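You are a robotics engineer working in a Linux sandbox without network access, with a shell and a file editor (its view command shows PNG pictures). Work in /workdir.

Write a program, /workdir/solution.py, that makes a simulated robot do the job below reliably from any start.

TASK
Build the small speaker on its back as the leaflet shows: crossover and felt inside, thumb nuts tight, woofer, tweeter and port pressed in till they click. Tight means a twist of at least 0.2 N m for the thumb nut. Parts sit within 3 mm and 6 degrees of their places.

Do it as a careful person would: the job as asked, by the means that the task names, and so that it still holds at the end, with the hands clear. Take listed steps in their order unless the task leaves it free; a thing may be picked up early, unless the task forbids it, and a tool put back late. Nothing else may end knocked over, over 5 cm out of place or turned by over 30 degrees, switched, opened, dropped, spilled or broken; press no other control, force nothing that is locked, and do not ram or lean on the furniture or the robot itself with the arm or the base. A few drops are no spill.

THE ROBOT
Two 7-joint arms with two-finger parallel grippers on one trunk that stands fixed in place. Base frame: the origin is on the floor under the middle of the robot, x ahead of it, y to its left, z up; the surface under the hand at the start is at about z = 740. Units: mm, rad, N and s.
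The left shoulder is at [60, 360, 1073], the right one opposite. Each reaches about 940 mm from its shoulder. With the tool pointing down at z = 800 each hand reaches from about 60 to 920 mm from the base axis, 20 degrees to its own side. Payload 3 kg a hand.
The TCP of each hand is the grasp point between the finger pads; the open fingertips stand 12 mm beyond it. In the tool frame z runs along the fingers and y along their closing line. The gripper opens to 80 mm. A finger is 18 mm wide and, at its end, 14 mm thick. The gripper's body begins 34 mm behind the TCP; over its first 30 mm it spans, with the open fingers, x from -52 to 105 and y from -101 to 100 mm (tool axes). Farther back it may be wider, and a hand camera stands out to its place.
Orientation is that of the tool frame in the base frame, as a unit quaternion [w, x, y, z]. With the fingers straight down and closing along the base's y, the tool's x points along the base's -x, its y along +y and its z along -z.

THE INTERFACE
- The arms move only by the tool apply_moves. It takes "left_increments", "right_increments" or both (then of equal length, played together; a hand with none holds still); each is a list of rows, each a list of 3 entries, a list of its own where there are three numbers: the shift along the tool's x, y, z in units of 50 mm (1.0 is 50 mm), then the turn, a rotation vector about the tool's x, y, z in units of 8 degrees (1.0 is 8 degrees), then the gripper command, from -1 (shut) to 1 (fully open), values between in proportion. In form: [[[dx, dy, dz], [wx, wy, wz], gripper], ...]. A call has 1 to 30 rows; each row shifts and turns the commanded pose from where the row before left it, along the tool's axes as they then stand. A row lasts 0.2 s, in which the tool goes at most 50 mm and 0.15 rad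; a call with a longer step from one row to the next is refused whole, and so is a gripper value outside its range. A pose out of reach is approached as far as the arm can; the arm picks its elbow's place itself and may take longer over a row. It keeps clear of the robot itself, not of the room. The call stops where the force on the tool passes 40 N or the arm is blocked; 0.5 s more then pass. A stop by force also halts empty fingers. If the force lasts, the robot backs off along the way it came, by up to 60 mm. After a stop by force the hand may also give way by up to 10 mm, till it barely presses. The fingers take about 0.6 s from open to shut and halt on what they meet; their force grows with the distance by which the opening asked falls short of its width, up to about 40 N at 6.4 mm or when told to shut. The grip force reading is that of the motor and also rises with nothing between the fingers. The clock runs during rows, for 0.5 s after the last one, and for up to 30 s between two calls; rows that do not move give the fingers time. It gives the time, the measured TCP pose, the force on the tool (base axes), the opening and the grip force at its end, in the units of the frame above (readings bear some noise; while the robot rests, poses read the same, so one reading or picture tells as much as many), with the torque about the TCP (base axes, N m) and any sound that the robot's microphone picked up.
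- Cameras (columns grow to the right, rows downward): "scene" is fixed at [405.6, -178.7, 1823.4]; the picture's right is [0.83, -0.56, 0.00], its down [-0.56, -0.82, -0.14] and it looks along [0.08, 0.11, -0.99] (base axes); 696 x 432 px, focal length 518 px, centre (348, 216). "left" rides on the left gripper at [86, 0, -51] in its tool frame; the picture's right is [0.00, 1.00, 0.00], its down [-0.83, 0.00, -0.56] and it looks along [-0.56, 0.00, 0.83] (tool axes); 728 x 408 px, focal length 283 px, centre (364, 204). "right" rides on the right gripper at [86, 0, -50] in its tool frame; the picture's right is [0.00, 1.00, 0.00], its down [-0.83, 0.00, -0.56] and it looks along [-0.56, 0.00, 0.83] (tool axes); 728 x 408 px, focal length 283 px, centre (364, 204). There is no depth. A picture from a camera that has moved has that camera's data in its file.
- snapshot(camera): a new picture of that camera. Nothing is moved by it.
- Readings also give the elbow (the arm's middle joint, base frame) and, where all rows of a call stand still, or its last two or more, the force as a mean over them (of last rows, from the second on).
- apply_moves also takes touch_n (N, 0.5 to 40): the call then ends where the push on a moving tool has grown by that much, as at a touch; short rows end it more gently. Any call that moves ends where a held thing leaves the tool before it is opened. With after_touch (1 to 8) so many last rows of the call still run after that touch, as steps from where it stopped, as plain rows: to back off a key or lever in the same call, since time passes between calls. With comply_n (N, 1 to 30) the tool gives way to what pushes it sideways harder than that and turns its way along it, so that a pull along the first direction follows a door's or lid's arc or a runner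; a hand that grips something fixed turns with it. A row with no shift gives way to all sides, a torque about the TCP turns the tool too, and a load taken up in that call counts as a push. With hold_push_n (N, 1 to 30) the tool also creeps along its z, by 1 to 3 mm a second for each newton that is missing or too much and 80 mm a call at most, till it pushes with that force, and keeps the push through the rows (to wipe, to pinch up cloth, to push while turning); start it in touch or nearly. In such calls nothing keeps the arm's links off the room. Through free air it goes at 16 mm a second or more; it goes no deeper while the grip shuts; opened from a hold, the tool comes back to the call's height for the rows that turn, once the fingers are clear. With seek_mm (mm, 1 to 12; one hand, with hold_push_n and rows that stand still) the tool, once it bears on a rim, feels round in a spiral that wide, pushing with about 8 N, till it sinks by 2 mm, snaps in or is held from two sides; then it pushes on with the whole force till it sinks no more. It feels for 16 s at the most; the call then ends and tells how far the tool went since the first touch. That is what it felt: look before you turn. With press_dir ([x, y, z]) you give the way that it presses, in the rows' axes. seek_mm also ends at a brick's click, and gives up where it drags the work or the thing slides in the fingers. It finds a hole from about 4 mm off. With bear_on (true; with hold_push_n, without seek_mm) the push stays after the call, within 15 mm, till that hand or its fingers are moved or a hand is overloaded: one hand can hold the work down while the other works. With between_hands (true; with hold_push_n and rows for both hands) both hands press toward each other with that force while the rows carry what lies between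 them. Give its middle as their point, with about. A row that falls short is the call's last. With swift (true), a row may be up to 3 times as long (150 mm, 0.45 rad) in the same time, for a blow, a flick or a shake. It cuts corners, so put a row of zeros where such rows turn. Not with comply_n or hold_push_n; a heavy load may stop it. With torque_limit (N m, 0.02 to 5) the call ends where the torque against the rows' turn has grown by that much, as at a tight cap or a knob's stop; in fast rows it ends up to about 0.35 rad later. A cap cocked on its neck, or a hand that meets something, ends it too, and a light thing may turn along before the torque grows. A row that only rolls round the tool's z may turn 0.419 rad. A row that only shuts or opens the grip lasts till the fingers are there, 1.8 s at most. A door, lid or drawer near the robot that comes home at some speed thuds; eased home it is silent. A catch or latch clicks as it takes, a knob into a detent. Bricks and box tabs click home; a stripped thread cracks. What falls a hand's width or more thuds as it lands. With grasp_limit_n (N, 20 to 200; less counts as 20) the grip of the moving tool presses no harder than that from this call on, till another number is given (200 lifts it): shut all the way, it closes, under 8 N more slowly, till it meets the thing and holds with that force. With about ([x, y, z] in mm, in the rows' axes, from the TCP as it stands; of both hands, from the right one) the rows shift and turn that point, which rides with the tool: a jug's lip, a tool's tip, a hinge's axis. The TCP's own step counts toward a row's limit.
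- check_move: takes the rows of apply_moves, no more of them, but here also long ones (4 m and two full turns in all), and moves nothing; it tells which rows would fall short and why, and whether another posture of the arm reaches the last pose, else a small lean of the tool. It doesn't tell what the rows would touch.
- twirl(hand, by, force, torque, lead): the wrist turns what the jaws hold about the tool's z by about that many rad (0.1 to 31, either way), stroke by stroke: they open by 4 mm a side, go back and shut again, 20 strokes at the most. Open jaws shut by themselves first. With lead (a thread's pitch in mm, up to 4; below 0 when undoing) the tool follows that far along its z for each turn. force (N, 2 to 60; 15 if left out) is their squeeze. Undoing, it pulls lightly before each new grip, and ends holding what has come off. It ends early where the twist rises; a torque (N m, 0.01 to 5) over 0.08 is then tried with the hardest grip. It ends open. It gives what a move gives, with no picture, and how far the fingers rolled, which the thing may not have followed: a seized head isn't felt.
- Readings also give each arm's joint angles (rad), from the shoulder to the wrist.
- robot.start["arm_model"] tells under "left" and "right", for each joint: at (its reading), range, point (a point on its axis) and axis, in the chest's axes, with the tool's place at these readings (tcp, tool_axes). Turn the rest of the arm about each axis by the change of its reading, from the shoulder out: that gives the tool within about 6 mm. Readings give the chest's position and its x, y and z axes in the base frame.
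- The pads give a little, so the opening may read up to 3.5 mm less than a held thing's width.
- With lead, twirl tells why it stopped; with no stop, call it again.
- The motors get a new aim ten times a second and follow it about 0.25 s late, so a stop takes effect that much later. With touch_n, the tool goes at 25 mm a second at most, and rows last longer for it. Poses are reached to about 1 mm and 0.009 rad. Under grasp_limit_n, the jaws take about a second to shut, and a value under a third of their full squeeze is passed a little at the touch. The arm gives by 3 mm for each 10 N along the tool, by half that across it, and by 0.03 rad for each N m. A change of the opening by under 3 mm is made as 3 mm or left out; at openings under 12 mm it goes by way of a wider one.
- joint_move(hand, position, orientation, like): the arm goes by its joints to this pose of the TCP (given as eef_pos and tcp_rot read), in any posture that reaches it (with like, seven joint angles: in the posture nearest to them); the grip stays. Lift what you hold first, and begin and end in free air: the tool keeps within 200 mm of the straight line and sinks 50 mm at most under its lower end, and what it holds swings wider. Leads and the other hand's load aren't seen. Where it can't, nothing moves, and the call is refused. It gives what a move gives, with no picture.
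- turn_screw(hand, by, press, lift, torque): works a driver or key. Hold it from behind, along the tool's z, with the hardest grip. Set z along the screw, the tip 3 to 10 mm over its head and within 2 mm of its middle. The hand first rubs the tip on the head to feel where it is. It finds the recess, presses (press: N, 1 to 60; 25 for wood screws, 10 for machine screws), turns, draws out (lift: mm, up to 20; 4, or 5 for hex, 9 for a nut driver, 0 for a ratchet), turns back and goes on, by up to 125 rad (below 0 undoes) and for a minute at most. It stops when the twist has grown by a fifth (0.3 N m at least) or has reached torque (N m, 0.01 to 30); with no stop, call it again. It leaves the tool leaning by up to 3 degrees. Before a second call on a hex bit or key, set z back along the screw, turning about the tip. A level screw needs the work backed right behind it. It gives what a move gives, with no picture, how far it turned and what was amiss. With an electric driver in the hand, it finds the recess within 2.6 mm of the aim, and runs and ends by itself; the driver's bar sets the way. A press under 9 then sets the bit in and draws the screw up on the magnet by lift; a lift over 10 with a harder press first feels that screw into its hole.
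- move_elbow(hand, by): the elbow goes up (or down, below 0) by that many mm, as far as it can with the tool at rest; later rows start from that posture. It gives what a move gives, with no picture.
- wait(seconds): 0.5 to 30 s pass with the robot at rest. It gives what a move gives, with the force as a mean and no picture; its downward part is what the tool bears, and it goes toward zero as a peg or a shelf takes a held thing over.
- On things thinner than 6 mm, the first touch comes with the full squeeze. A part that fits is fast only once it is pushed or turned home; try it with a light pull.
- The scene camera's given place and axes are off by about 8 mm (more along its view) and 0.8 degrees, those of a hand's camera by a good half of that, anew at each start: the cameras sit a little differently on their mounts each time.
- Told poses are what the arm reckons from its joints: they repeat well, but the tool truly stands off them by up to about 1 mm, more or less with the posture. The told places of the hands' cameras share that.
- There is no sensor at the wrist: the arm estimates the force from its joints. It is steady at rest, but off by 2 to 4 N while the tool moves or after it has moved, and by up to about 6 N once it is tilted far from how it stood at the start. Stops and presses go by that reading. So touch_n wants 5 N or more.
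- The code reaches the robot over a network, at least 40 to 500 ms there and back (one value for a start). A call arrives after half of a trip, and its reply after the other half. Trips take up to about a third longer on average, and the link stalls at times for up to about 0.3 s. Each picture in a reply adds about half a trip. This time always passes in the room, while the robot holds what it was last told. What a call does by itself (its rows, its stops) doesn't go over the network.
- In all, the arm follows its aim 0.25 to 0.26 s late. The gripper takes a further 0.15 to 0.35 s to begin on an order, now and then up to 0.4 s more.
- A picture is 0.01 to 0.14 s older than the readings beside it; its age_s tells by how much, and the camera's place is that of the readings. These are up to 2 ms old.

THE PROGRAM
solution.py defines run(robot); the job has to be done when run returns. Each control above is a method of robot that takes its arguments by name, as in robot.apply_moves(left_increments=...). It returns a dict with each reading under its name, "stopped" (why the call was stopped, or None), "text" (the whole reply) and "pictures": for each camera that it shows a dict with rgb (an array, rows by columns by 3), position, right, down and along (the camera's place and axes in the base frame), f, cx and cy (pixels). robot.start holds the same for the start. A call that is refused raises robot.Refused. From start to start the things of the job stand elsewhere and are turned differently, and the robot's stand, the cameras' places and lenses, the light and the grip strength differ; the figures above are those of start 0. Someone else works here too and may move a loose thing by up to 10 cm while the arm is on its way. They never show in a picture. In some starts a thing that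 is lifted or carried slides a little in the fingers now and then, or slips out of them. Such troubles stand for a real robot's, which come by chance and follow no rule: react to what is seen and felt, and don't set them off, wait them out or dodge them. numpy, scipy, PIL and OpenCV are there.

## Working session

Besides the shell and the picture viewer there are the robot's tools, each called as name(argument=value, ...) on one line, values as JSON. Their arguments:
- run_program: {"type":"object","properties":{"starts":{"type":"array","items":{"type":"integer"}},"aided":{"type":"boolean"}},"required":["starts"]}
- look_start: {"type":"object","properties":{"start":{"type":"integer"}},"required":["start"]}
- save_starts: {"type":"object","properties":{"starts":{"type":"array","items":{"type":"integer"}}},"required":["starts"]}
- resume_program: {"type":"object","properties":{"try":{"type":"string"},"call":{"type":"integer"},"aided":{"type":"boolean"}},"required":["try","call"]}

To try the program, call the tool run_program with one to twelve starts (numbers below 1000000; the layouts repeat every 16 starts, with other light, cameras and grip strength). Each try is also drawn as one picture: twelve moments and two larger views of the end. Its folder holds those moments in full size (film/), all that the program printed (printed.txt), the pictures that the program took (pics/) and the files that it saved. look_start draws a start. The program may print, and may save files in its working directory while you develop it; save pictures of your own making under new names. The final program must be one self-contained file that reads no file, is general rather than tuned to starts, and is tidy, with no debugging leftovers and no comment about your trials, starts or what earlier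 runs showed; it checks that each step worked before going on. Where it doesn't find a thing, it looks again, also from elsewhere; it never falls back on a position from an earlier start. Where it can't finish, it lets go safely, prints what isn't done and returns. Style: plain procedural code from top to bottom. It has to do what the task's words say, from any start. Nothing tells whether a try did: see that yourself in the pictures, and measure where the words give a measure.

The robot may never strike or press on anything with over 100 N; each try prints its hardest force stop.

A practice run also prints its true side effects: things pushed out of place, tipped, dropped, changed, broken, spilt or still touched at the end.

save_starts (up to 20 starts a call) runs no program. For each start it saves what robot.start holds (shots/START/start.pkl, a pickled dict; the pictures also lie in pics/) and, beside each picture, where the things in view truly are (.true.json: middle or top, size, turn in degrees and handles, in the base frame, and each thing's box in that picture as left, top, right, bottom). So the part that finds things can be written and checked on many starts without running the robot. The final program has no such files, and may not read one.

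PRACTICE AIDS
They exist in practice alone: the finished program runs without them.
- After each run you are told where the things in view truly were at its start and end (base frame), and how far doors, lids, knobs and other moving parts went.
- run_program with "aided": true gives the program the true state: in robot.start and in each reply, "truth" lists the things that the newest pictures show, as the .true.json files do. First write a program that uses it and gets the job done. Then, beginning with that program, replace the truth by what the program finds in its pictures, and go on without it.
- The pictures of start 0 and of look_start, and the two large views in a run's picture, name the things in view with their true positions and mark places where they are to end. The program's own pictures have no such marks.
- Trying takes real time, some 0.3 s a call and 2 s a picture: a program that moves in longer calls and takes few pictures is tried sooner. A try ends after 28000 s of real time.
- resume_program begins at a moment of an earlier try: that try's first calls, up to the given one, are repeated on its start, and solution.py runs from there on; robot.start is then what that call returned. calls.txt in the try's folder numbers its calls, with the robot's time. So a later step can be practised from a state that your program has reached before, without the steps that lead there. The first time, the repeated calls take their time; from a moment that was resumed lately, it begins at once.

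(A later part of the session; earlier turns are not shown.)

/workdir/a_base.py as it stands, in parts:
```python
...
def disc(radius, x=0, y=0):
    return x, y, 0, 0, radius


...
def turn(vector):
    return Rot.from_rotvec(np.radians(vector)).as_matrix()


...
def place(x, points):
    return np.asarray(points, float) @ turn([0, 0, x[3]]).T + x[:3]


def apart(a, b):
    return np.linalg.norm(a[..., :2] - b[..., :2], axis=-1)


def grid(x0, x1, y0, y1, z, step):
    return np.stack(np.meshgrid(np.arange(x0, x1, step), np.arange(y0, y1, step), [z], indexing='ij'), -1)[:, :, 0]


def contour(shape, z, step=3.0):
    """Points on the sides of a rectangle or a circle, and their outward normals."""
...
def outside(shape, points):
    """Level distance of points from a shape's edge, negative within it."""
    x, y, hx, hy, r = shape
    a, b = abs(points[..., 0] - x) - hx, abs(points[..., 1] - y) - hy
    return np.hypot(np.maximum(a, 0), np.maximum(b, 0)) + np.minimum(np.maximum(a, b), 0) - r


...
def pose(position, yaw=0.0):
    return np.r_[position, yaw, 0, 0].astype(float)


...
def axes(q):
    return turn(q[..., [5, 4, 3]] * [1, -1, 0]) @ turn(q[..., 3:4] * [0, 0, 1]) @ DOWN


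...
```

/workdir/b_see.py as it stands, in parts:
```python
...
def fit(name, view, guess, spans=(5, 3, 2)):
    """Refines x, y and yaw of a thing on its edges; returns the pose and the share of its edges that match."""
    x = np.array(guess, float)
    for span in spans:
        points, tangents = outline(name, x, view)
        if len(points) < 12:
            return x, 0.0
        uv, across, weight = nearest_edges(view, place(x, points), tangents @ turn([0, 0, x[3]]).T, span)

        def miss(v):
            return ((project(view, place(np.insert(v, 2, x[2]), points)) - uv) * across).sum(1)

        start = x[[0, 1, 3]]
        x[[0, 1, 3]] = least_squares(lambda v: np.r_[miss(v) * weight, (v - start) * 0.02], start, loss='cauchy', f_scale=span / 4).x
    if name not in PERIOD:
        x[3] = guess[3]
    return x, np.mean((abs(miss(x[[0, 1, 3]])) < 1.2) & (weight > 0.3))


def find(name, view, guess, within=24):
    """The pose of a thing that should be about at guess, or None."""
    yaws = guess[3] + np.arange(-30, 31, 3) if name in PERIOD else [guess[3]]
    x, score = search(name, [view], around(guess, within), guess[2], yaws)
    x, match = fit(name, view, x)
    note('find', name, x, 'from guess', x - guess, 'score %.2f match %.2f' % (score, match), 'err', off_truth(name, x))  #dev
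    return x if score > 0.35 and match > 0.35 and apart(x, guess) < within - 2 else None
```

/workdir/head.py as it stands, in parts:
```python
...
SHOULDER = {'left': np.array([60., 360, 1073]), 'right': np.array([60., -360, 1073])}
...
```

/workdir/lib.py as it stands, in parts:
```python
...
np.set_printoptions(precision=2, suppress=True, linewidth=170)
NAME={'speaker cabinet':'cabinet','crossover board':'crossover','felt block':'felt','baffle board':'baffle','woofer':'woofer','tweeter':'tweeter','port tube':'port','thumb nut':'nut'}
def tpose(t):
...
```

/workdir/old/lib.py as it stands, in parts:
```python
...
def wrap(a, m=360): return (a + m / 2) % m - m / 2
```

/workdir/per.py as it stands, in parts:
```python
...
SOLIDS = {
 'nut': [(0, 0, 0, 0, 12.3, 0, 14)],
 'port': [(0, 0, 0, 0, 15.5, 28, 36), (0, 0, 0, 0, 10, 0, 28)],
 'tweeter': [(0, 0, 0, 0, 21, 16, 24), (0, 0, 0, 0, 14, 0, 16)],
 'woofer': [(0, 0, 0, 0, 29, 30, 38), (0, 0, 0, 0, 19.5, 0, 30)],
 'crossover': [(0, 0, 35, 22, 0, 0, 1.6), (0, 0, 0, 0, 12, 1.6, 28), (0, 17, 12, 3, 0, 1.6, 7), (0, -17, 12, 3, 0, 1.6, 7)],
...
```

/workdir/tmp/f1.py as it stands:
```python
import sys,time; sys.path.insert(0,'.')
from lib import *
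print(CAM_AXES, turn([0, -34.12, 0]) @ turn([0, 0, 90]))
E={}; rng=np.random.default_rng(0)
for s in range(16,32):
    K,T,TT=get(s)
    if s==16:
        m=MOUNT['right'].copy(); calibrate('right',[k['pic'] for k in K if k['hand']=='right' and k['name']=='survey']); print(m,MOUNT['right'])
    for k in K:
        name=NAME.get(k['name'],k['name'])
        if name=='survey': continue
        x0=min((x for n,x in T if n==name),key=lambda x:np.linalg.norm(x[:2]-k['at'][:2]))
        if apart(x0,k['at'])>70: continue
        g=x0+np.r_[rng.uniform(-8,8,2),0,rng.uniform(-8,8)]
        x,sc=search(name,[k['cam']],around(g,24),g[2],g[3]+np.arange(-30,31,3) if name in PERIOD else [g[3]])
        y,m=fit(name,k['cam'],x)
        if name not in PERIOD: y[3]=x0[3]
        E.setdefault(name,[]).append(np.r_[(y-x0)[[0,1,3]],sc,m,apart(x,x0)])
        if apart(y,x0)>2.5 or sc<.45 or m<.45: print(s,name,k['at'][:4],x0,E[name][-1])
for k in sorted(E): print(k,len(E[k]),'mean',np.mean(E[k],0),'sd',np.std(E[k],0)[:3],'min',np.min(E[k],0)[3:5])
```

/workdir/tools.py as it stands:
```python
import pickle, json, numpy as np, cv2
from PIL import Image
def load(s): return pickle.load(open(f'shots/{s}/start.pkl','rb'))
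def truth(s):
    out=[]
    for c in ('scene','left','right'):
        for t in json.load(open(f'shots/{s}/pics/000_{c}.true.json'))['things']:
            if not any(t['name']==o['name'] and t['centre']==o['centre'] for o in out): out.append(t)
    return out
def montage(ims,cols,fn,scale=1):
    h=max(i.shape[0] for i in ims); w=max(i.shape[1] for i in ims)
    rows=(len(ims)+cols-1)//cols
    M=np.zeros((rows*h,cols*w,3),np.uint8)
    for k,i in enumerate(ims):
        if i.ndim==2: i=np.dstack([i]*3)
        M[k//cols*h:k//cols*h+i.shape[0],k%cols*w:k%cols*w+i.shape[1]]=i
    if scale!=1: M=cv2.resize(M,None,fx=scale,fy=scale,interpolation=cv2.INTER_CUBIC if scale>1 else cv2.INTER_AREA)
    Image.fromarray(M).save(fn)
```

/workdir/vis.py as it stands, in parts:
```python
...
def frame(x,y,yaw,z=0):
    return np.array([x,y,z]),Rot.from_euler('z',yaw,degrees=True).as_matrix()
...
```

View /workdir/tmp/a.png

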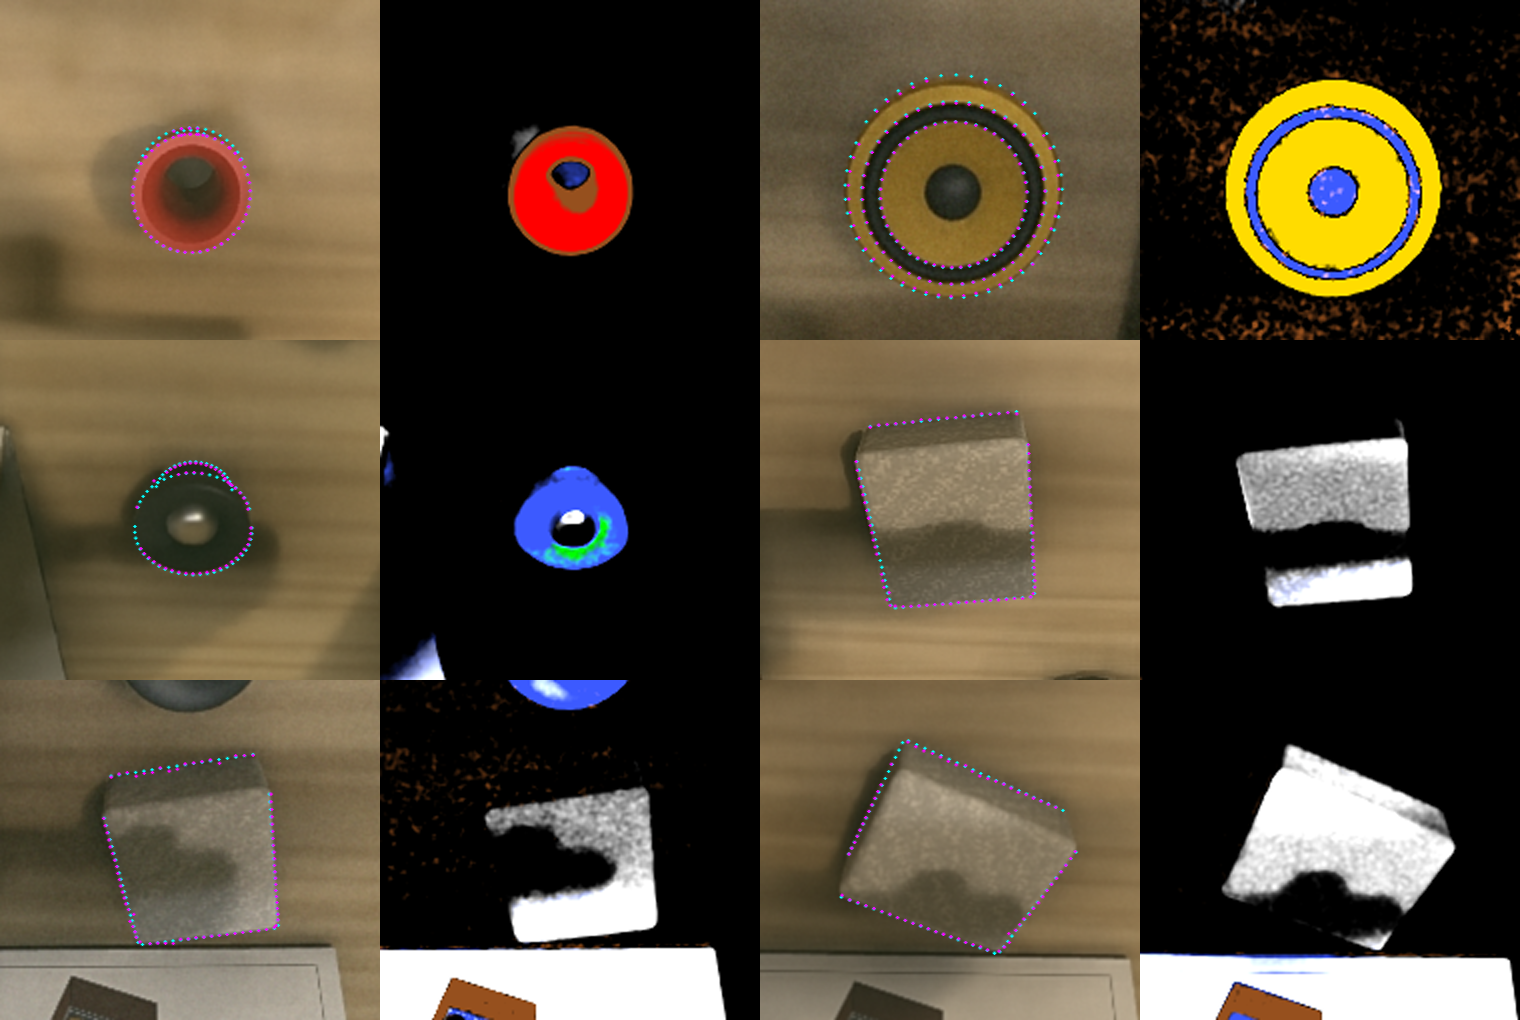

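```bash
cd /workdir && python - <<'E'
s=open('b_see.py').read()
s=s.replace("""        start = x[[0, 1, 3]]
        x[[0, 1, 3]] = least_squares(lambda v: np.r_[miss(v) * weight, (v - start) * 0.02], start, loss='cauchy', f_scale=span / 4).x
    if name not in PERIOD:
        x[3] = guess[3]
    return""","""        start, firmness = x[[0, 1, 3]], [0.02, 0.02, 0.02 if name in PERIOD else 50]
        x[[0, 1, 3]] = least_squares(lambda v: np.r_[miss(v) * weight, (v - start) * firmness], start, loss='cauchy', f_scale=span / 4).x
    return""")
s=s.replace("""    x, match = fit(name, view, x)
""","""    x, match = max(fit(name, view, x), fit(name, view, guess, (8, 5, 3, 2)), key=lambda result: result[1])
""").replace("score > 0.35 and match > 0.35","score > 0.3 and match > 0.5")
open('b_see.py','w').write(s)
s=open('tmp/f1.py').read()
s=s.replace("y,m=fit(name,k['cam'],x)","y,m=max(fit(name,k['cam'],x),fit(name,k['cam'],g,(8,5,3,2)),key=lambda r:r[1])").replace("rng.uniform(-8,8,2),0,rng.uniform(-8,8)","rng.uniform(-4,4,2),0,rng.uniform(-5,5)").replace("m<.45","m<.6")
open('tmp/f1.py','w').write(s)
E
python tmp/f1.py | tail -n +5
cat > c_plan.py <<'E'
# ---------------------------------------------------------------- planning

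def named(*names):
    return [t for t in THINGS if t['name'] in names]


def without(thing, things):
    return [t for t in things if t is not thing]


def small_parts():
    return named('crossover', 'felt', 'nut', 'port', 'woofer', 'tweeter')


def big_things():
    return named('cabinet', 'baffle', 'rest', 'rack', 'leaflet')


def distance_field(things, centre, half):
    """Signed distances from the things, in 3 mm cells over a square of the table."""
    origin = np.r_[centre[:2] - half, TABLE]
    heights = np.full((int(half / 1.5) + 1,) * 2, -99, np.float32)
    tops = [place(t['x'], rim(s[:5], s[6])) - origin for t in things for s in SOLIDS[t['name']]]
    for top in sorted(tops, key=lambda points: points[0, 2]):
        cv2.fillPoly(heights, [(top[:, 1::-1] / 3 * 16).round().astype(np.int32)], top[0, 2], shift=4)
    layers = []
    for z in range(0, 291, 3):
        solid = (heights > z).astype(np.uint8)
        level = cv2.distanceTransform(1 - solid, cv2.DIST_L2, 3) - cv2.distanceTransform(solid, cv2.DIST_L2, 3)
        level = 3 * np.clip(level, -30, 30) + 1.5 * solid
        layers.append(np.where(solid, np.maximum(level, z - heights), np.minimum(level - 1, z - heights)))
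    return np.dstack(layers), origin


def hand_points(gap):
    """Points on the fingers and on the body of a hand, in the tool's frame."""
    fingers = [((0, s * (gap + thick) / 2, 9, thick / 2, 0), z) for s in (1, -1) for thick, z in ((15, 12), (17, 2), (21, -8), (26, -20))]
    palm = [((0, 0, half, 100, 0), z) for half, z in ((15, -34), (18, -44), (21, -58), (26, -80))]
    camera = [((-40, 0, 13, 17, 0), -45), ((-40, 0, 13, 17, 0), -70), ((66, 0, 37, 17, 0), -44), ((73, 0, 45, 17, 0), -64), ((73, 0, 45, 17, 0), -88)]
    wrist = [(disc(48), z) for z in (-105, -135, -170, -205)]
    return [np.vstack([contour(shape, z, step)[0] for shape, z in part]) for part, step in ((fingers, 6), (palm + camera + wrist, 12))]


def clearance(field, poses, gap):
    """How far the hand stays from the things at each pose, and its body from the table."""
    distances, origin = field
    fingers, body = (poses[:, None, :3] + points @ axes(poses).transpose(0, 2, 1) for points in hand_points(gap))
    cells = np.clip((np.hstack([fingers, body]) - origin) / 3 + 0.5, 0, np.subtract(distances.shape, 1)).astype(int)
    return np.minimum(distances[cells[..., 0], cells[..., 1], cells[..., 2]].min(1), 2 * (body[..., 2].min(1) - TABLE - 3))


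def bearing(hand, q):
    return np.degrees(np.arctan2(q[..., 1] - SHOULDER[hand][1], q[..., 0] - SHOULDER[hand][0]))


def stretch(hand, q):
    """The distance from the shoulder to the wrist, and how far the hand is rolled."""
    arm = ((q[..., :3] - SHOULDER[hand])[..., None] * axes(q)).sum(-2) - [0, 0, 207]
    rough = q[..., 3] - bearing(hand, q)
    return (np.hypot(arm[..., 2], np.hypot(arm[..., 0], arm[..., 1]) - 88),
            rough + wrap(np.degrees(np.arctan2(-arm[..., 1], -arm[..., 0])) - rough))


def strain(hand, q):
    """A cost for poses near the arm's limits, over 50 beyond them. The right elbow has to stay off the wall."""
    length, rolled = stretch(hand, q)
    if hand == 'left':
        beyond = np.maximum(-204 - rolled, rolled - 112)
    else:
        beyond = np.maximum(-112 - rolled, q[..., 3] - np.minimum(115, 250 + q[..., 1] / 2))
    beyond = np.maximum(beyond, length - 715)
    return np.maximum(length - 698, 0) / 4 + abs(rolled) / 100 + (beyond > 0) * (50 + beyond)


def worth_of(room):
    return np.minimum(2 * room, 4 + 0.6 * np.minimum(room, 12))


def fitting_grasp(thing, things):
    """The best upright grasp by the right hand from which the part can be fitted: worth, hand, pose, clearance."""
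    name, x = thing['name'], thing['x']
    height, _, gap, _ = GRIPS[name]
    yaws = x[3] + 90 + np.arange(-720, 720, 90 if name == 'crossover' else 180) if name in PERIOD else np.arange(-120, 120, 5)
    poses = np.array([pose(x[:3] + [0, 0, height], yaw) for yaw in yaws])
    room = clearance(distance_field(without(thing, things), x, 150), poses, gap)
    worth = worth_of(room) - strain('right', poses)
    return worth.max(), 'right', poses[worth.argmax()], room[worth.argmax()]


def slanted_poses(thing, choices):
    """Grasps for choices of yaw, lean ahead, lean aside and shift off the middle, and a cost for each."""
    name, x = thing['name'], thing['x']
    yaw, lean, cant, shift = choices.T
    ahead = np.c_[np.cos(np.radians(yaw)), np.sin(np.radians(yaw))]
    poses = np.c_[x[:2] + ahead * shift[:, None], np.full(len(yaw), x[2] + GRIPS[name][1]), yaw,
                  ahead * lean[:, None] + ahead[:, ::-1] * [-1, 1] * cant[:, None]]
    tools = axes(poses)
    poses[:, :3] -= tools[:, :, 2] * (4 + abs(lean[:, None]) / 16)
    lowest = poses[:, 2] + (tools[:, 2] @ hand_points(GRIPS[name][2])[0].T).min(1)
    lift = np.maximum(0, TABLE + 2.5 - lowest)
    poses[:, 2] += lift
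    askew = abs(wrap(yaw - x[3], 90)) if name == 'felt' else 0
    return poses, abs(lean) / 10 + abs(cant) / 4 + abs(shift) / 12 + lift / 3 + askew / 6 + 50 * (askew > 20)


def any_grasp(thing, things):
    """The best grasp by either hand at any slant, to put a part somewhere handier: worth, hand, pose, clearance."""
    field = distance_field(without(thing, things), thing['x'], 240)
    shift = 22 * (thing['name'] == 'felt')
    low, high = np.array([-245, -60, -12, -shift]), np.array([120, 28, 12, shift])
    dice = np.random.default_rng(0)
    best = []
    for hand in SHOULDER:
        choices = dice.uniform(low, high, (4000, 4))
        choices[::2, 2:] = 0
        for spread in 0.06, 0.04, 0.02, 0.01, 0.005, 0.005:
            poses, cost = slanted_poses(thing, choices)
            cost += strain(hand, poses)
            likely = np.argsort(cost)[:max(60, (cost < 50).sum())][:1500]
            room = clearance(field, poses[likely], GRIPS[thing['name']][2])
            worth = worth_of(room) - cost[likely]
            leaders = choices[likely[np.argsort(-worth)[:15]]]
            choices = np.vstack([leaders, np.clip(np.repeat(leaders, 20, 0) + dice.normal(0, spread, (300, 4)) * [200, 150, 80, 100], low, high)])
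        best.append((worth.max(), hand, poses[likely[worth.argmax()]], room[worth.argmax()]))
    return max(best, key=lambda grasp: grasp[0])


def gap_to(thing, points):
    """Level distance of points from a thing."""
    local = (points[..., :3] - thing['x'][:3]) @ turn([0, 0, thing['x'][3]])
    return np.min([outside(s[:5], local) for s in SOLIDS[thing['name']][:2]], 0)


def free_spot(hand, grasp, x, gap, things):
    """Where to set down a part taken at x with this grasp: the hand's pose and the part's."""
    spots = grid(400, 720, -400, 170, TABLE, 15).reshape(-1, 3)
    space = np.min([gap_to(t, spots) - 40 * (t['name'] in ('cabinet', 'rack', 'leaflet')) for t in things], 0)
    fitting = np.c_[spots + [0, 0, 20], np.zeros((len(spots), 3))]
    base = np.minimum(space, 75) - apart(spots, x) / 25 - np.maximum(stretch('right', fitting)[0] - 670, 0)
    field = distance_field(things, np.array([560, -110]), 450)
    best = []
    for angle in range(-90, 91, 15):
        spin = turn([0, 0, angle])
        poses = np.c_[spots + spin @ (grasp[:3] - x[:3]), np.tile(np.r_[grasp[3] + angle, spin[:2, :2] @ grasp[4:]], (len(spots), 1))]
        cramped = np.maximum(380 + 2.5 * np.hypot(*grasp[4:]) - stretch(hand, poses)[0], 0) / 3
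        worth = base - 5 * strain(hand, poses) - cramped - abs(angle) / 30
        likely = np.argsort(-worth)[:100]
        worth = worth[likely] + 4 * np.minimum(clearance(field, poses[likely], gap), 14)
        i = likely[worth.argmax()]
        best.append((worth.max(), poses[i], np.r_[spots[i], x[3] + angle]))
    return max(best, key=lambda spot: spot[0])[1:]


def sweep(cabinet, goal):
    return [dict(name='cabinet', x=x) for x in np.linspace(cabinet['x'], goal, 5)]


def cabinet_goal():
    """Where the cabinet should stand, so that its studs are in reach and no part is stuck behind it,
    and the parts that are in the way of that."""
    cabinet = named('cabinet')[0]
    fixed = without(cabinet, big_things())
    stuck = [t for t in small_parts() if fitting_grasp(t, big_things())[0] < 4 and any_grasp(t, big_things())[3] < 5]
    options = []
    for back, aside in [(0, 0)] + [(back, aside) for back in range(25, 176, 25) for aside in (0, -30, 30)]:
        goal = cabinet['x'] + [-back, aside, 0, 0]
        way = sweep(cabinet, goal)
        studs = np.array([pose(place(goal, (*s, 100))) for s in STUDS])
        bumps = back and any(gap_to(t, place(w['x'], contour(BOX, 0)[0])).min() < 8 for t in fixed for w in way)
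        in_way = [t for t in small_parts() if back and min(gap_to(w, t['x']) for w in way) < min(65, gap_to(cabinet, t['x']) - 5)]
        cost = back / 40 + abs(aside) / 40 + 2 * len(in_way) + 3 * (back > 0) + max(0, stretch('right', studs)[0].max() - 690)
        options.append((cost + 500 * bumps + 30 * sum(any(t is s for s in stuck) for t in in_way), goal, in_way))
    best = (np.inf,)
    for cost, goal, in_way in sorted(options, key=lambda option: option[0])[:10]:
        if cost < best[0]:
            cost += sum(25 for t in stuck if any_grasp(t, fixed + [dict(name='cabinet', x=goal)])[3] < 5)
            best = min(best, (cost, goal, in_way), key=lambda option: option[0])
    return best[1:]


E
cat > tmp/p4.py <<'E'
import sys,time; sys.path.insert(0,'.')
from lib import *
D=pickle.load(open('tmp/layouts.pkl','rb'))
def show(g):
    w,h,q,m=g; a=np.radians(q[3]); l=q[4]*np.cos(a)+q[5]*np.sin(a); c=-q[4]*np.sin(a)+q[5]*np.cos(a)
    return f'{h[0]} m{m:.0f} y{q[3]:.0f} l{l:.0f} c{c:.0f} s{stretch(h,q)[0]:.0f}'
def reloc(t,extra=[]):
    g=any_grasp(t,THINGS)
    if g[3]<5:
        g2=any_grasp(t,big_things())
        if g2[3]>g[3]+2:
            for o in without(t,small_parts()):
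                if clearance(distance_field([o],t['x'],240),g2[2][None],GRIPS[t['name']][2])[0]<5: out.append('BLK'); reloc(o,extra)
            g=any_grasp(t,THINGS)
    q,x=free_spot(g[1],g[2],t['x'],GRIPS[t['name']][2],without(t,THINGS)+extra)
    out.append(f"{t['name'][:3]}({t['x'][0]:.0f},{t['x'][1]:.0f}) {show(g)}->({x[0]:.0f},{x[1]:.0f}) s{stretch(g[1],q)[0]:.0f} y{q[3]:.0f}"); t['x']=x
for L in range(int(sys.argv[1]),int(sys.argv[2])):
    t0=time.time(); out=[]
    THINGS[:]=[dict(name=n,x=x.copy()) for n,x in D[L]]
    goal,inway=cabinet_goal(); cab=named('cabinet')[0]
    out.append(f"drag {(goal-cab['x'])[:2]} {time.time()-t0:.0f}s")
    for t in inway: reloc(t,sweep(cab,goal))
    cab['x']=goal; out.append('||')
    for name in ('crossover','felt','baffle','nut','nut','nut','nut','port','woofer','tweeter'):
        if name=='baffle': b=named('baffle')[0]; b['name']='rest'; b['x'][2]=740; continue
        t=max(named(name),key=lambda t:fitting_grasp(t,THINGS)[0])
        for k in range(3):
            if fitting_grasp(t,THINGS)[0]>4: break
            reloc(t)
        else: out.append('FAIL')
        THINGS[:]=without(t,THINGS)
    print(L,' | '.join(out),round(time.time()-t0,1),flush=True)
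E
python tmp/p4.py 0 8 > tmp/o1.txt 2>&1 & python tmp/p4.py 8 16 > tmp/o2.txt 2>&1; wait; cat tmp/o1.txt tmp/o2.txt
```

```text
 [ 0.   -0.56  0.83]]
[-3.14  1.16  6.98  0.27 -0.24 -0.04] [-3.14  1.16  6.98  0.27 -0.24 -0.04]
16 felt [744.17  28.56 875.     0.  ] [777.  33. 740. -25.] [1.13 2.93 0.28 0.66 0.69 7.17]
20 tweeter [600. 104. 875.   0.] [625. 104. 740. -32.] [-0.06 -0.39  0.    0.83  0.59  1.65]
22 tweeter [675. 151. 875.   0.] [700. 151. 740. -58.] [-0.96  0.17  0.    0.9   0.58  1.24]
29 tweeter [824.08 176.7  875.     0.  ] [871. 176. 740.  89.] [0.17 0.24 0.   0.91 0.57 0.98]
baffle 50 mean [ 0.19  0.16 -0.08  0.95  0.75  1.53] sd [0.57 0.6  0.33] min [0.78 0.61]
cabinet 48 mean [ 0.44  0.28 -0.11  0.78  0.8   1.66] sd [0.82 0.77 0.4 ] min [0.47 0.63]
crossover 30 mean [ 0.15  0.25 -0.14  0.94  0.95  1.35] sd [0.84 0.61 0.33] min [0.79 0.87]
felt 30 mean [0.31 0.35 0.02 0.8  0.86 4.1 ] sd [0.88 0.69 0.42] min [0.49 0.69]
nut 62 mean [0.24 0.22 0.   0.91 0.83 1.1 ] sd [0.63 0.57 0.  ] min [0.89 0.77]
port 32 mean [-0.05 -0.09  0.    0.84  0.84  1.84] sd [0.83 0.49 0.  ] min [0.7  0.73]
tweeter 30 mean [-0.17  0.    0.    0.89  0.8   1.04] sd [0.61 0.43 0.  ] min [0.81 0.57]
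woofer 32 mean [-0.27  0.21  0.    0.97  0.91  1.02] sd [0.52 0.36 0.  ] min [0.9  0.73]
0 drag [0. 0.] 3s | || | cro(608,63) l m13 y-49 l-0 c-0 s545->(595,95) s519 y-34 | fel(777,33) l m13 y-21 l3 c-2 s698->(595,95) s510 y-21 | twe(688,144) l m14 y51 l0 c-0 s585->(655,95) s572 y-24 8.2
1 drag [0. 0.] 3s | || | fel(848,-83) r m13 y16 l21 c1 s698->(625,-25) s526 y31 | nut(577,-182) r m19 y12 l20 c-0 s421->(535,-70) s430 y27 | nut(881,53) l m13 y-223 l-30 c-11 s713->(625,-25) s563 y-178 | twe(744,56) l m13 y43 l-0 c0 s668->(715,-10) s672 y-17 10.5
2 drag [0. 0.] 4s | || | fel(764,30) l m16 y12 l0 c0 s698->(445,50) s420 y-33 | nut(663,9) l m16 y-85 l20 c0 s587->(430,-70) s440 y-55 | twe(725,124) l m16 y-41 l-0 c0 s626->(655,95) s573 y-26 8.6
3 drag [-100.    0.] 2s | fel(568,-18) r m18 y2 l0 c0 s535->(490,-25) s470 y32 | por(556,-121) r m43 y26 l0 c0 s471->(460,-145) s377 y26 | || | cro(867,5) l m26 y-194 l-46 c-0 s704->(550,-295) s678 y-179 | twe(773,104) l m14 y50 l-0 c0 s678->(580,65) s520 y-25 7.6
4 drag [0. 0.] 2s | || | cro(795,-139) r m10 y23 l0 c4 s688->(535,80) s571 y53 | fel(718,125) l m16 y-72 l-6 c0 s634->(535,80) s497 y-42 | nut(787,12) l m12 y-3 l9 c-1 s699->(535,80) s450 y-18 8.6
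5 drag [0. 0.] 2s | || | nut(780,-2) l m12 y-140 l-9 c8 s690->(505,50) s491 y-50 | twe(810,97) l m20 y-20 l5 c0 s698->(670,65) s583 y-20 6.4
6 drag [-100.    0.] 2s | nut(619,-4) l m40 y-33 l0 c-0 s589->(535,65) s484 y-33 | || | fel(834,54) l m14 y-10 l16 c-1 s698->(655,65) s533 y-25 | nut(774,138) l m14 y47 l-0 c-0 s669->(565,65) s509 y-13 | twe(700,151) l m13 y26 l-0 c-0 s594->(655,95) s573 y-19 8.3
7 drag [0. 0.] 4s | || | fel(918,185) l m-4 y-183 l-43 c1 s683->(445,-70) s493 y-153 8.2
8 drag [0. 0.] 4s | || | fel(783,0) l m12 y-65 l11 c0 s698->(445,-160) s533 y-65 | nut(587,-258) r m16 y28 l20 c-0 s413->(580,-340) s433 y73 | nut(544,-174) r m13 y21 l19 c0 s396->(670,35) s594 y36 | por(772,95) l m12 y-48 l-3 c0 s687->(700,20) s654 y-33 11.4
9 drag [0. 0.] 5s | || | fel(562,50) l m36 y-114 l0 c-0 s513->(550,65) s495 y-39 | nut(779,-119) r m9 y-36 l-20 c9 s699->(625,80) s689 y9 | woo(769,56) l m13 y-40 l0 c-0 s689->(655,80) s576 y-25 | twe(823,164) l m19 y-15 l3 c0 s698->(655,95) s564 y-15 12.9
10 drag [0. 0.] 2s | || | fel(698,158) l m12 y-79 l-16 c-0 s620->(580,95) s563 y-34 | nut(532,-206) r m13 y50 l20 c-0 s381->(565,80) s538 y50 | twe(761,78) l m31 y-21 l-0 c0 s675->(655,95) s573 y-21 8.5
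11 drag [0. 0.] 2s | || | fel(770,89) l m20 y-6 l-0 c-0 s681->(430,95) s383 y-36 | nut(693,137) l m16 y53 l-0 c0 s594->(490,65) s448 y-22 6.6
12 drag [0. 0.] 6s | || | fel(568,28) l m35 y-84 l-0 c0 s530->(505,50) s467 y-39 | por(772,22) l m13 y12 l3 c0 s698->(505,50) s454 y-33 | twe(913,115) l m-4 y-203 l-52 c-0 s710->(475,65) s512 y-113 12.8
13 drag [-50.   0.] 4s | nut(472,-75) r m13 y30 l0 c0 s427->(520,-385) s388 y-0 | || | fel(763,45) l m20 y-11 l-0 c0 s692->(655,95) s574 y-26 | nut(807,-71) r m7 y-32 l16 c0 s692->(655,95) s632 y-2 | twe(871,176) l m10 y-11 l18 c2 s698->(655,95) s522 y-26 10.1
14 drag [0. 0.] 1s | || | cro(655,-67) l m13 y-58 l0 c0 s652->(445,50) s418 y-43 4.9
15 drag [-25.   0.] 2s | || | fel(825,-5) r m8 y22 l20 c-0 s710->(475,125) s511 y52 | por(781,99) l m12 y-47 l-3 c0 s695->(670,50) s614 y-32 8.9
```

```bash
cd /workdir && ls runs/020_start14 runs/020_start14/pics | head -40; head -5 runs/020_start14/calls.txt | cut -c1-200; tail -3 runs/020_start14/calls.txt | cut -c1-200; grep -h "snap" runs/020_start14/*.txt | head -5 | cut -c1-400; df -h . | tail -1; du -sh runs
```

```text
runs/020_start14:
calls.txt
film
film.png
keep.pkl
log.txt
pics
printed.txt
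solution.py

runs/020_start14/pics:
085_right.json
085_right.png
087_right.json
087_right.png
090_right.json
090_right.png
092_right.json
092_right.png
097_right.json
097_right.png
099_right.json
099_right.png
102_right.json
102_right.png
113_right.json
113_right.png
117_right.json
117_right.png
119_right.json
119_right.png
121_right.json
121_right.png
126_right.json
126_right.png
128_right.json
128_right.png
131_right.json
131_right.png
142_right.json
1 2.0 s apply_moves
2 3.4 s apply_moves
3 3.6 s snapshot
4 6.6 s apply_moves
5 6.9 s snapshot
141 172.6 s apply_moves
142 173.9 s apply_moves
143 174.1 s snapshot
3 3.6 s snapshot
5 6.9 s snapshot
7 9.7 s snapshot
9 12.8 s snapshot
11 18.1 s snapshot
/dev/vda        252G  2.4G   79G   3% /
950M	runs
```

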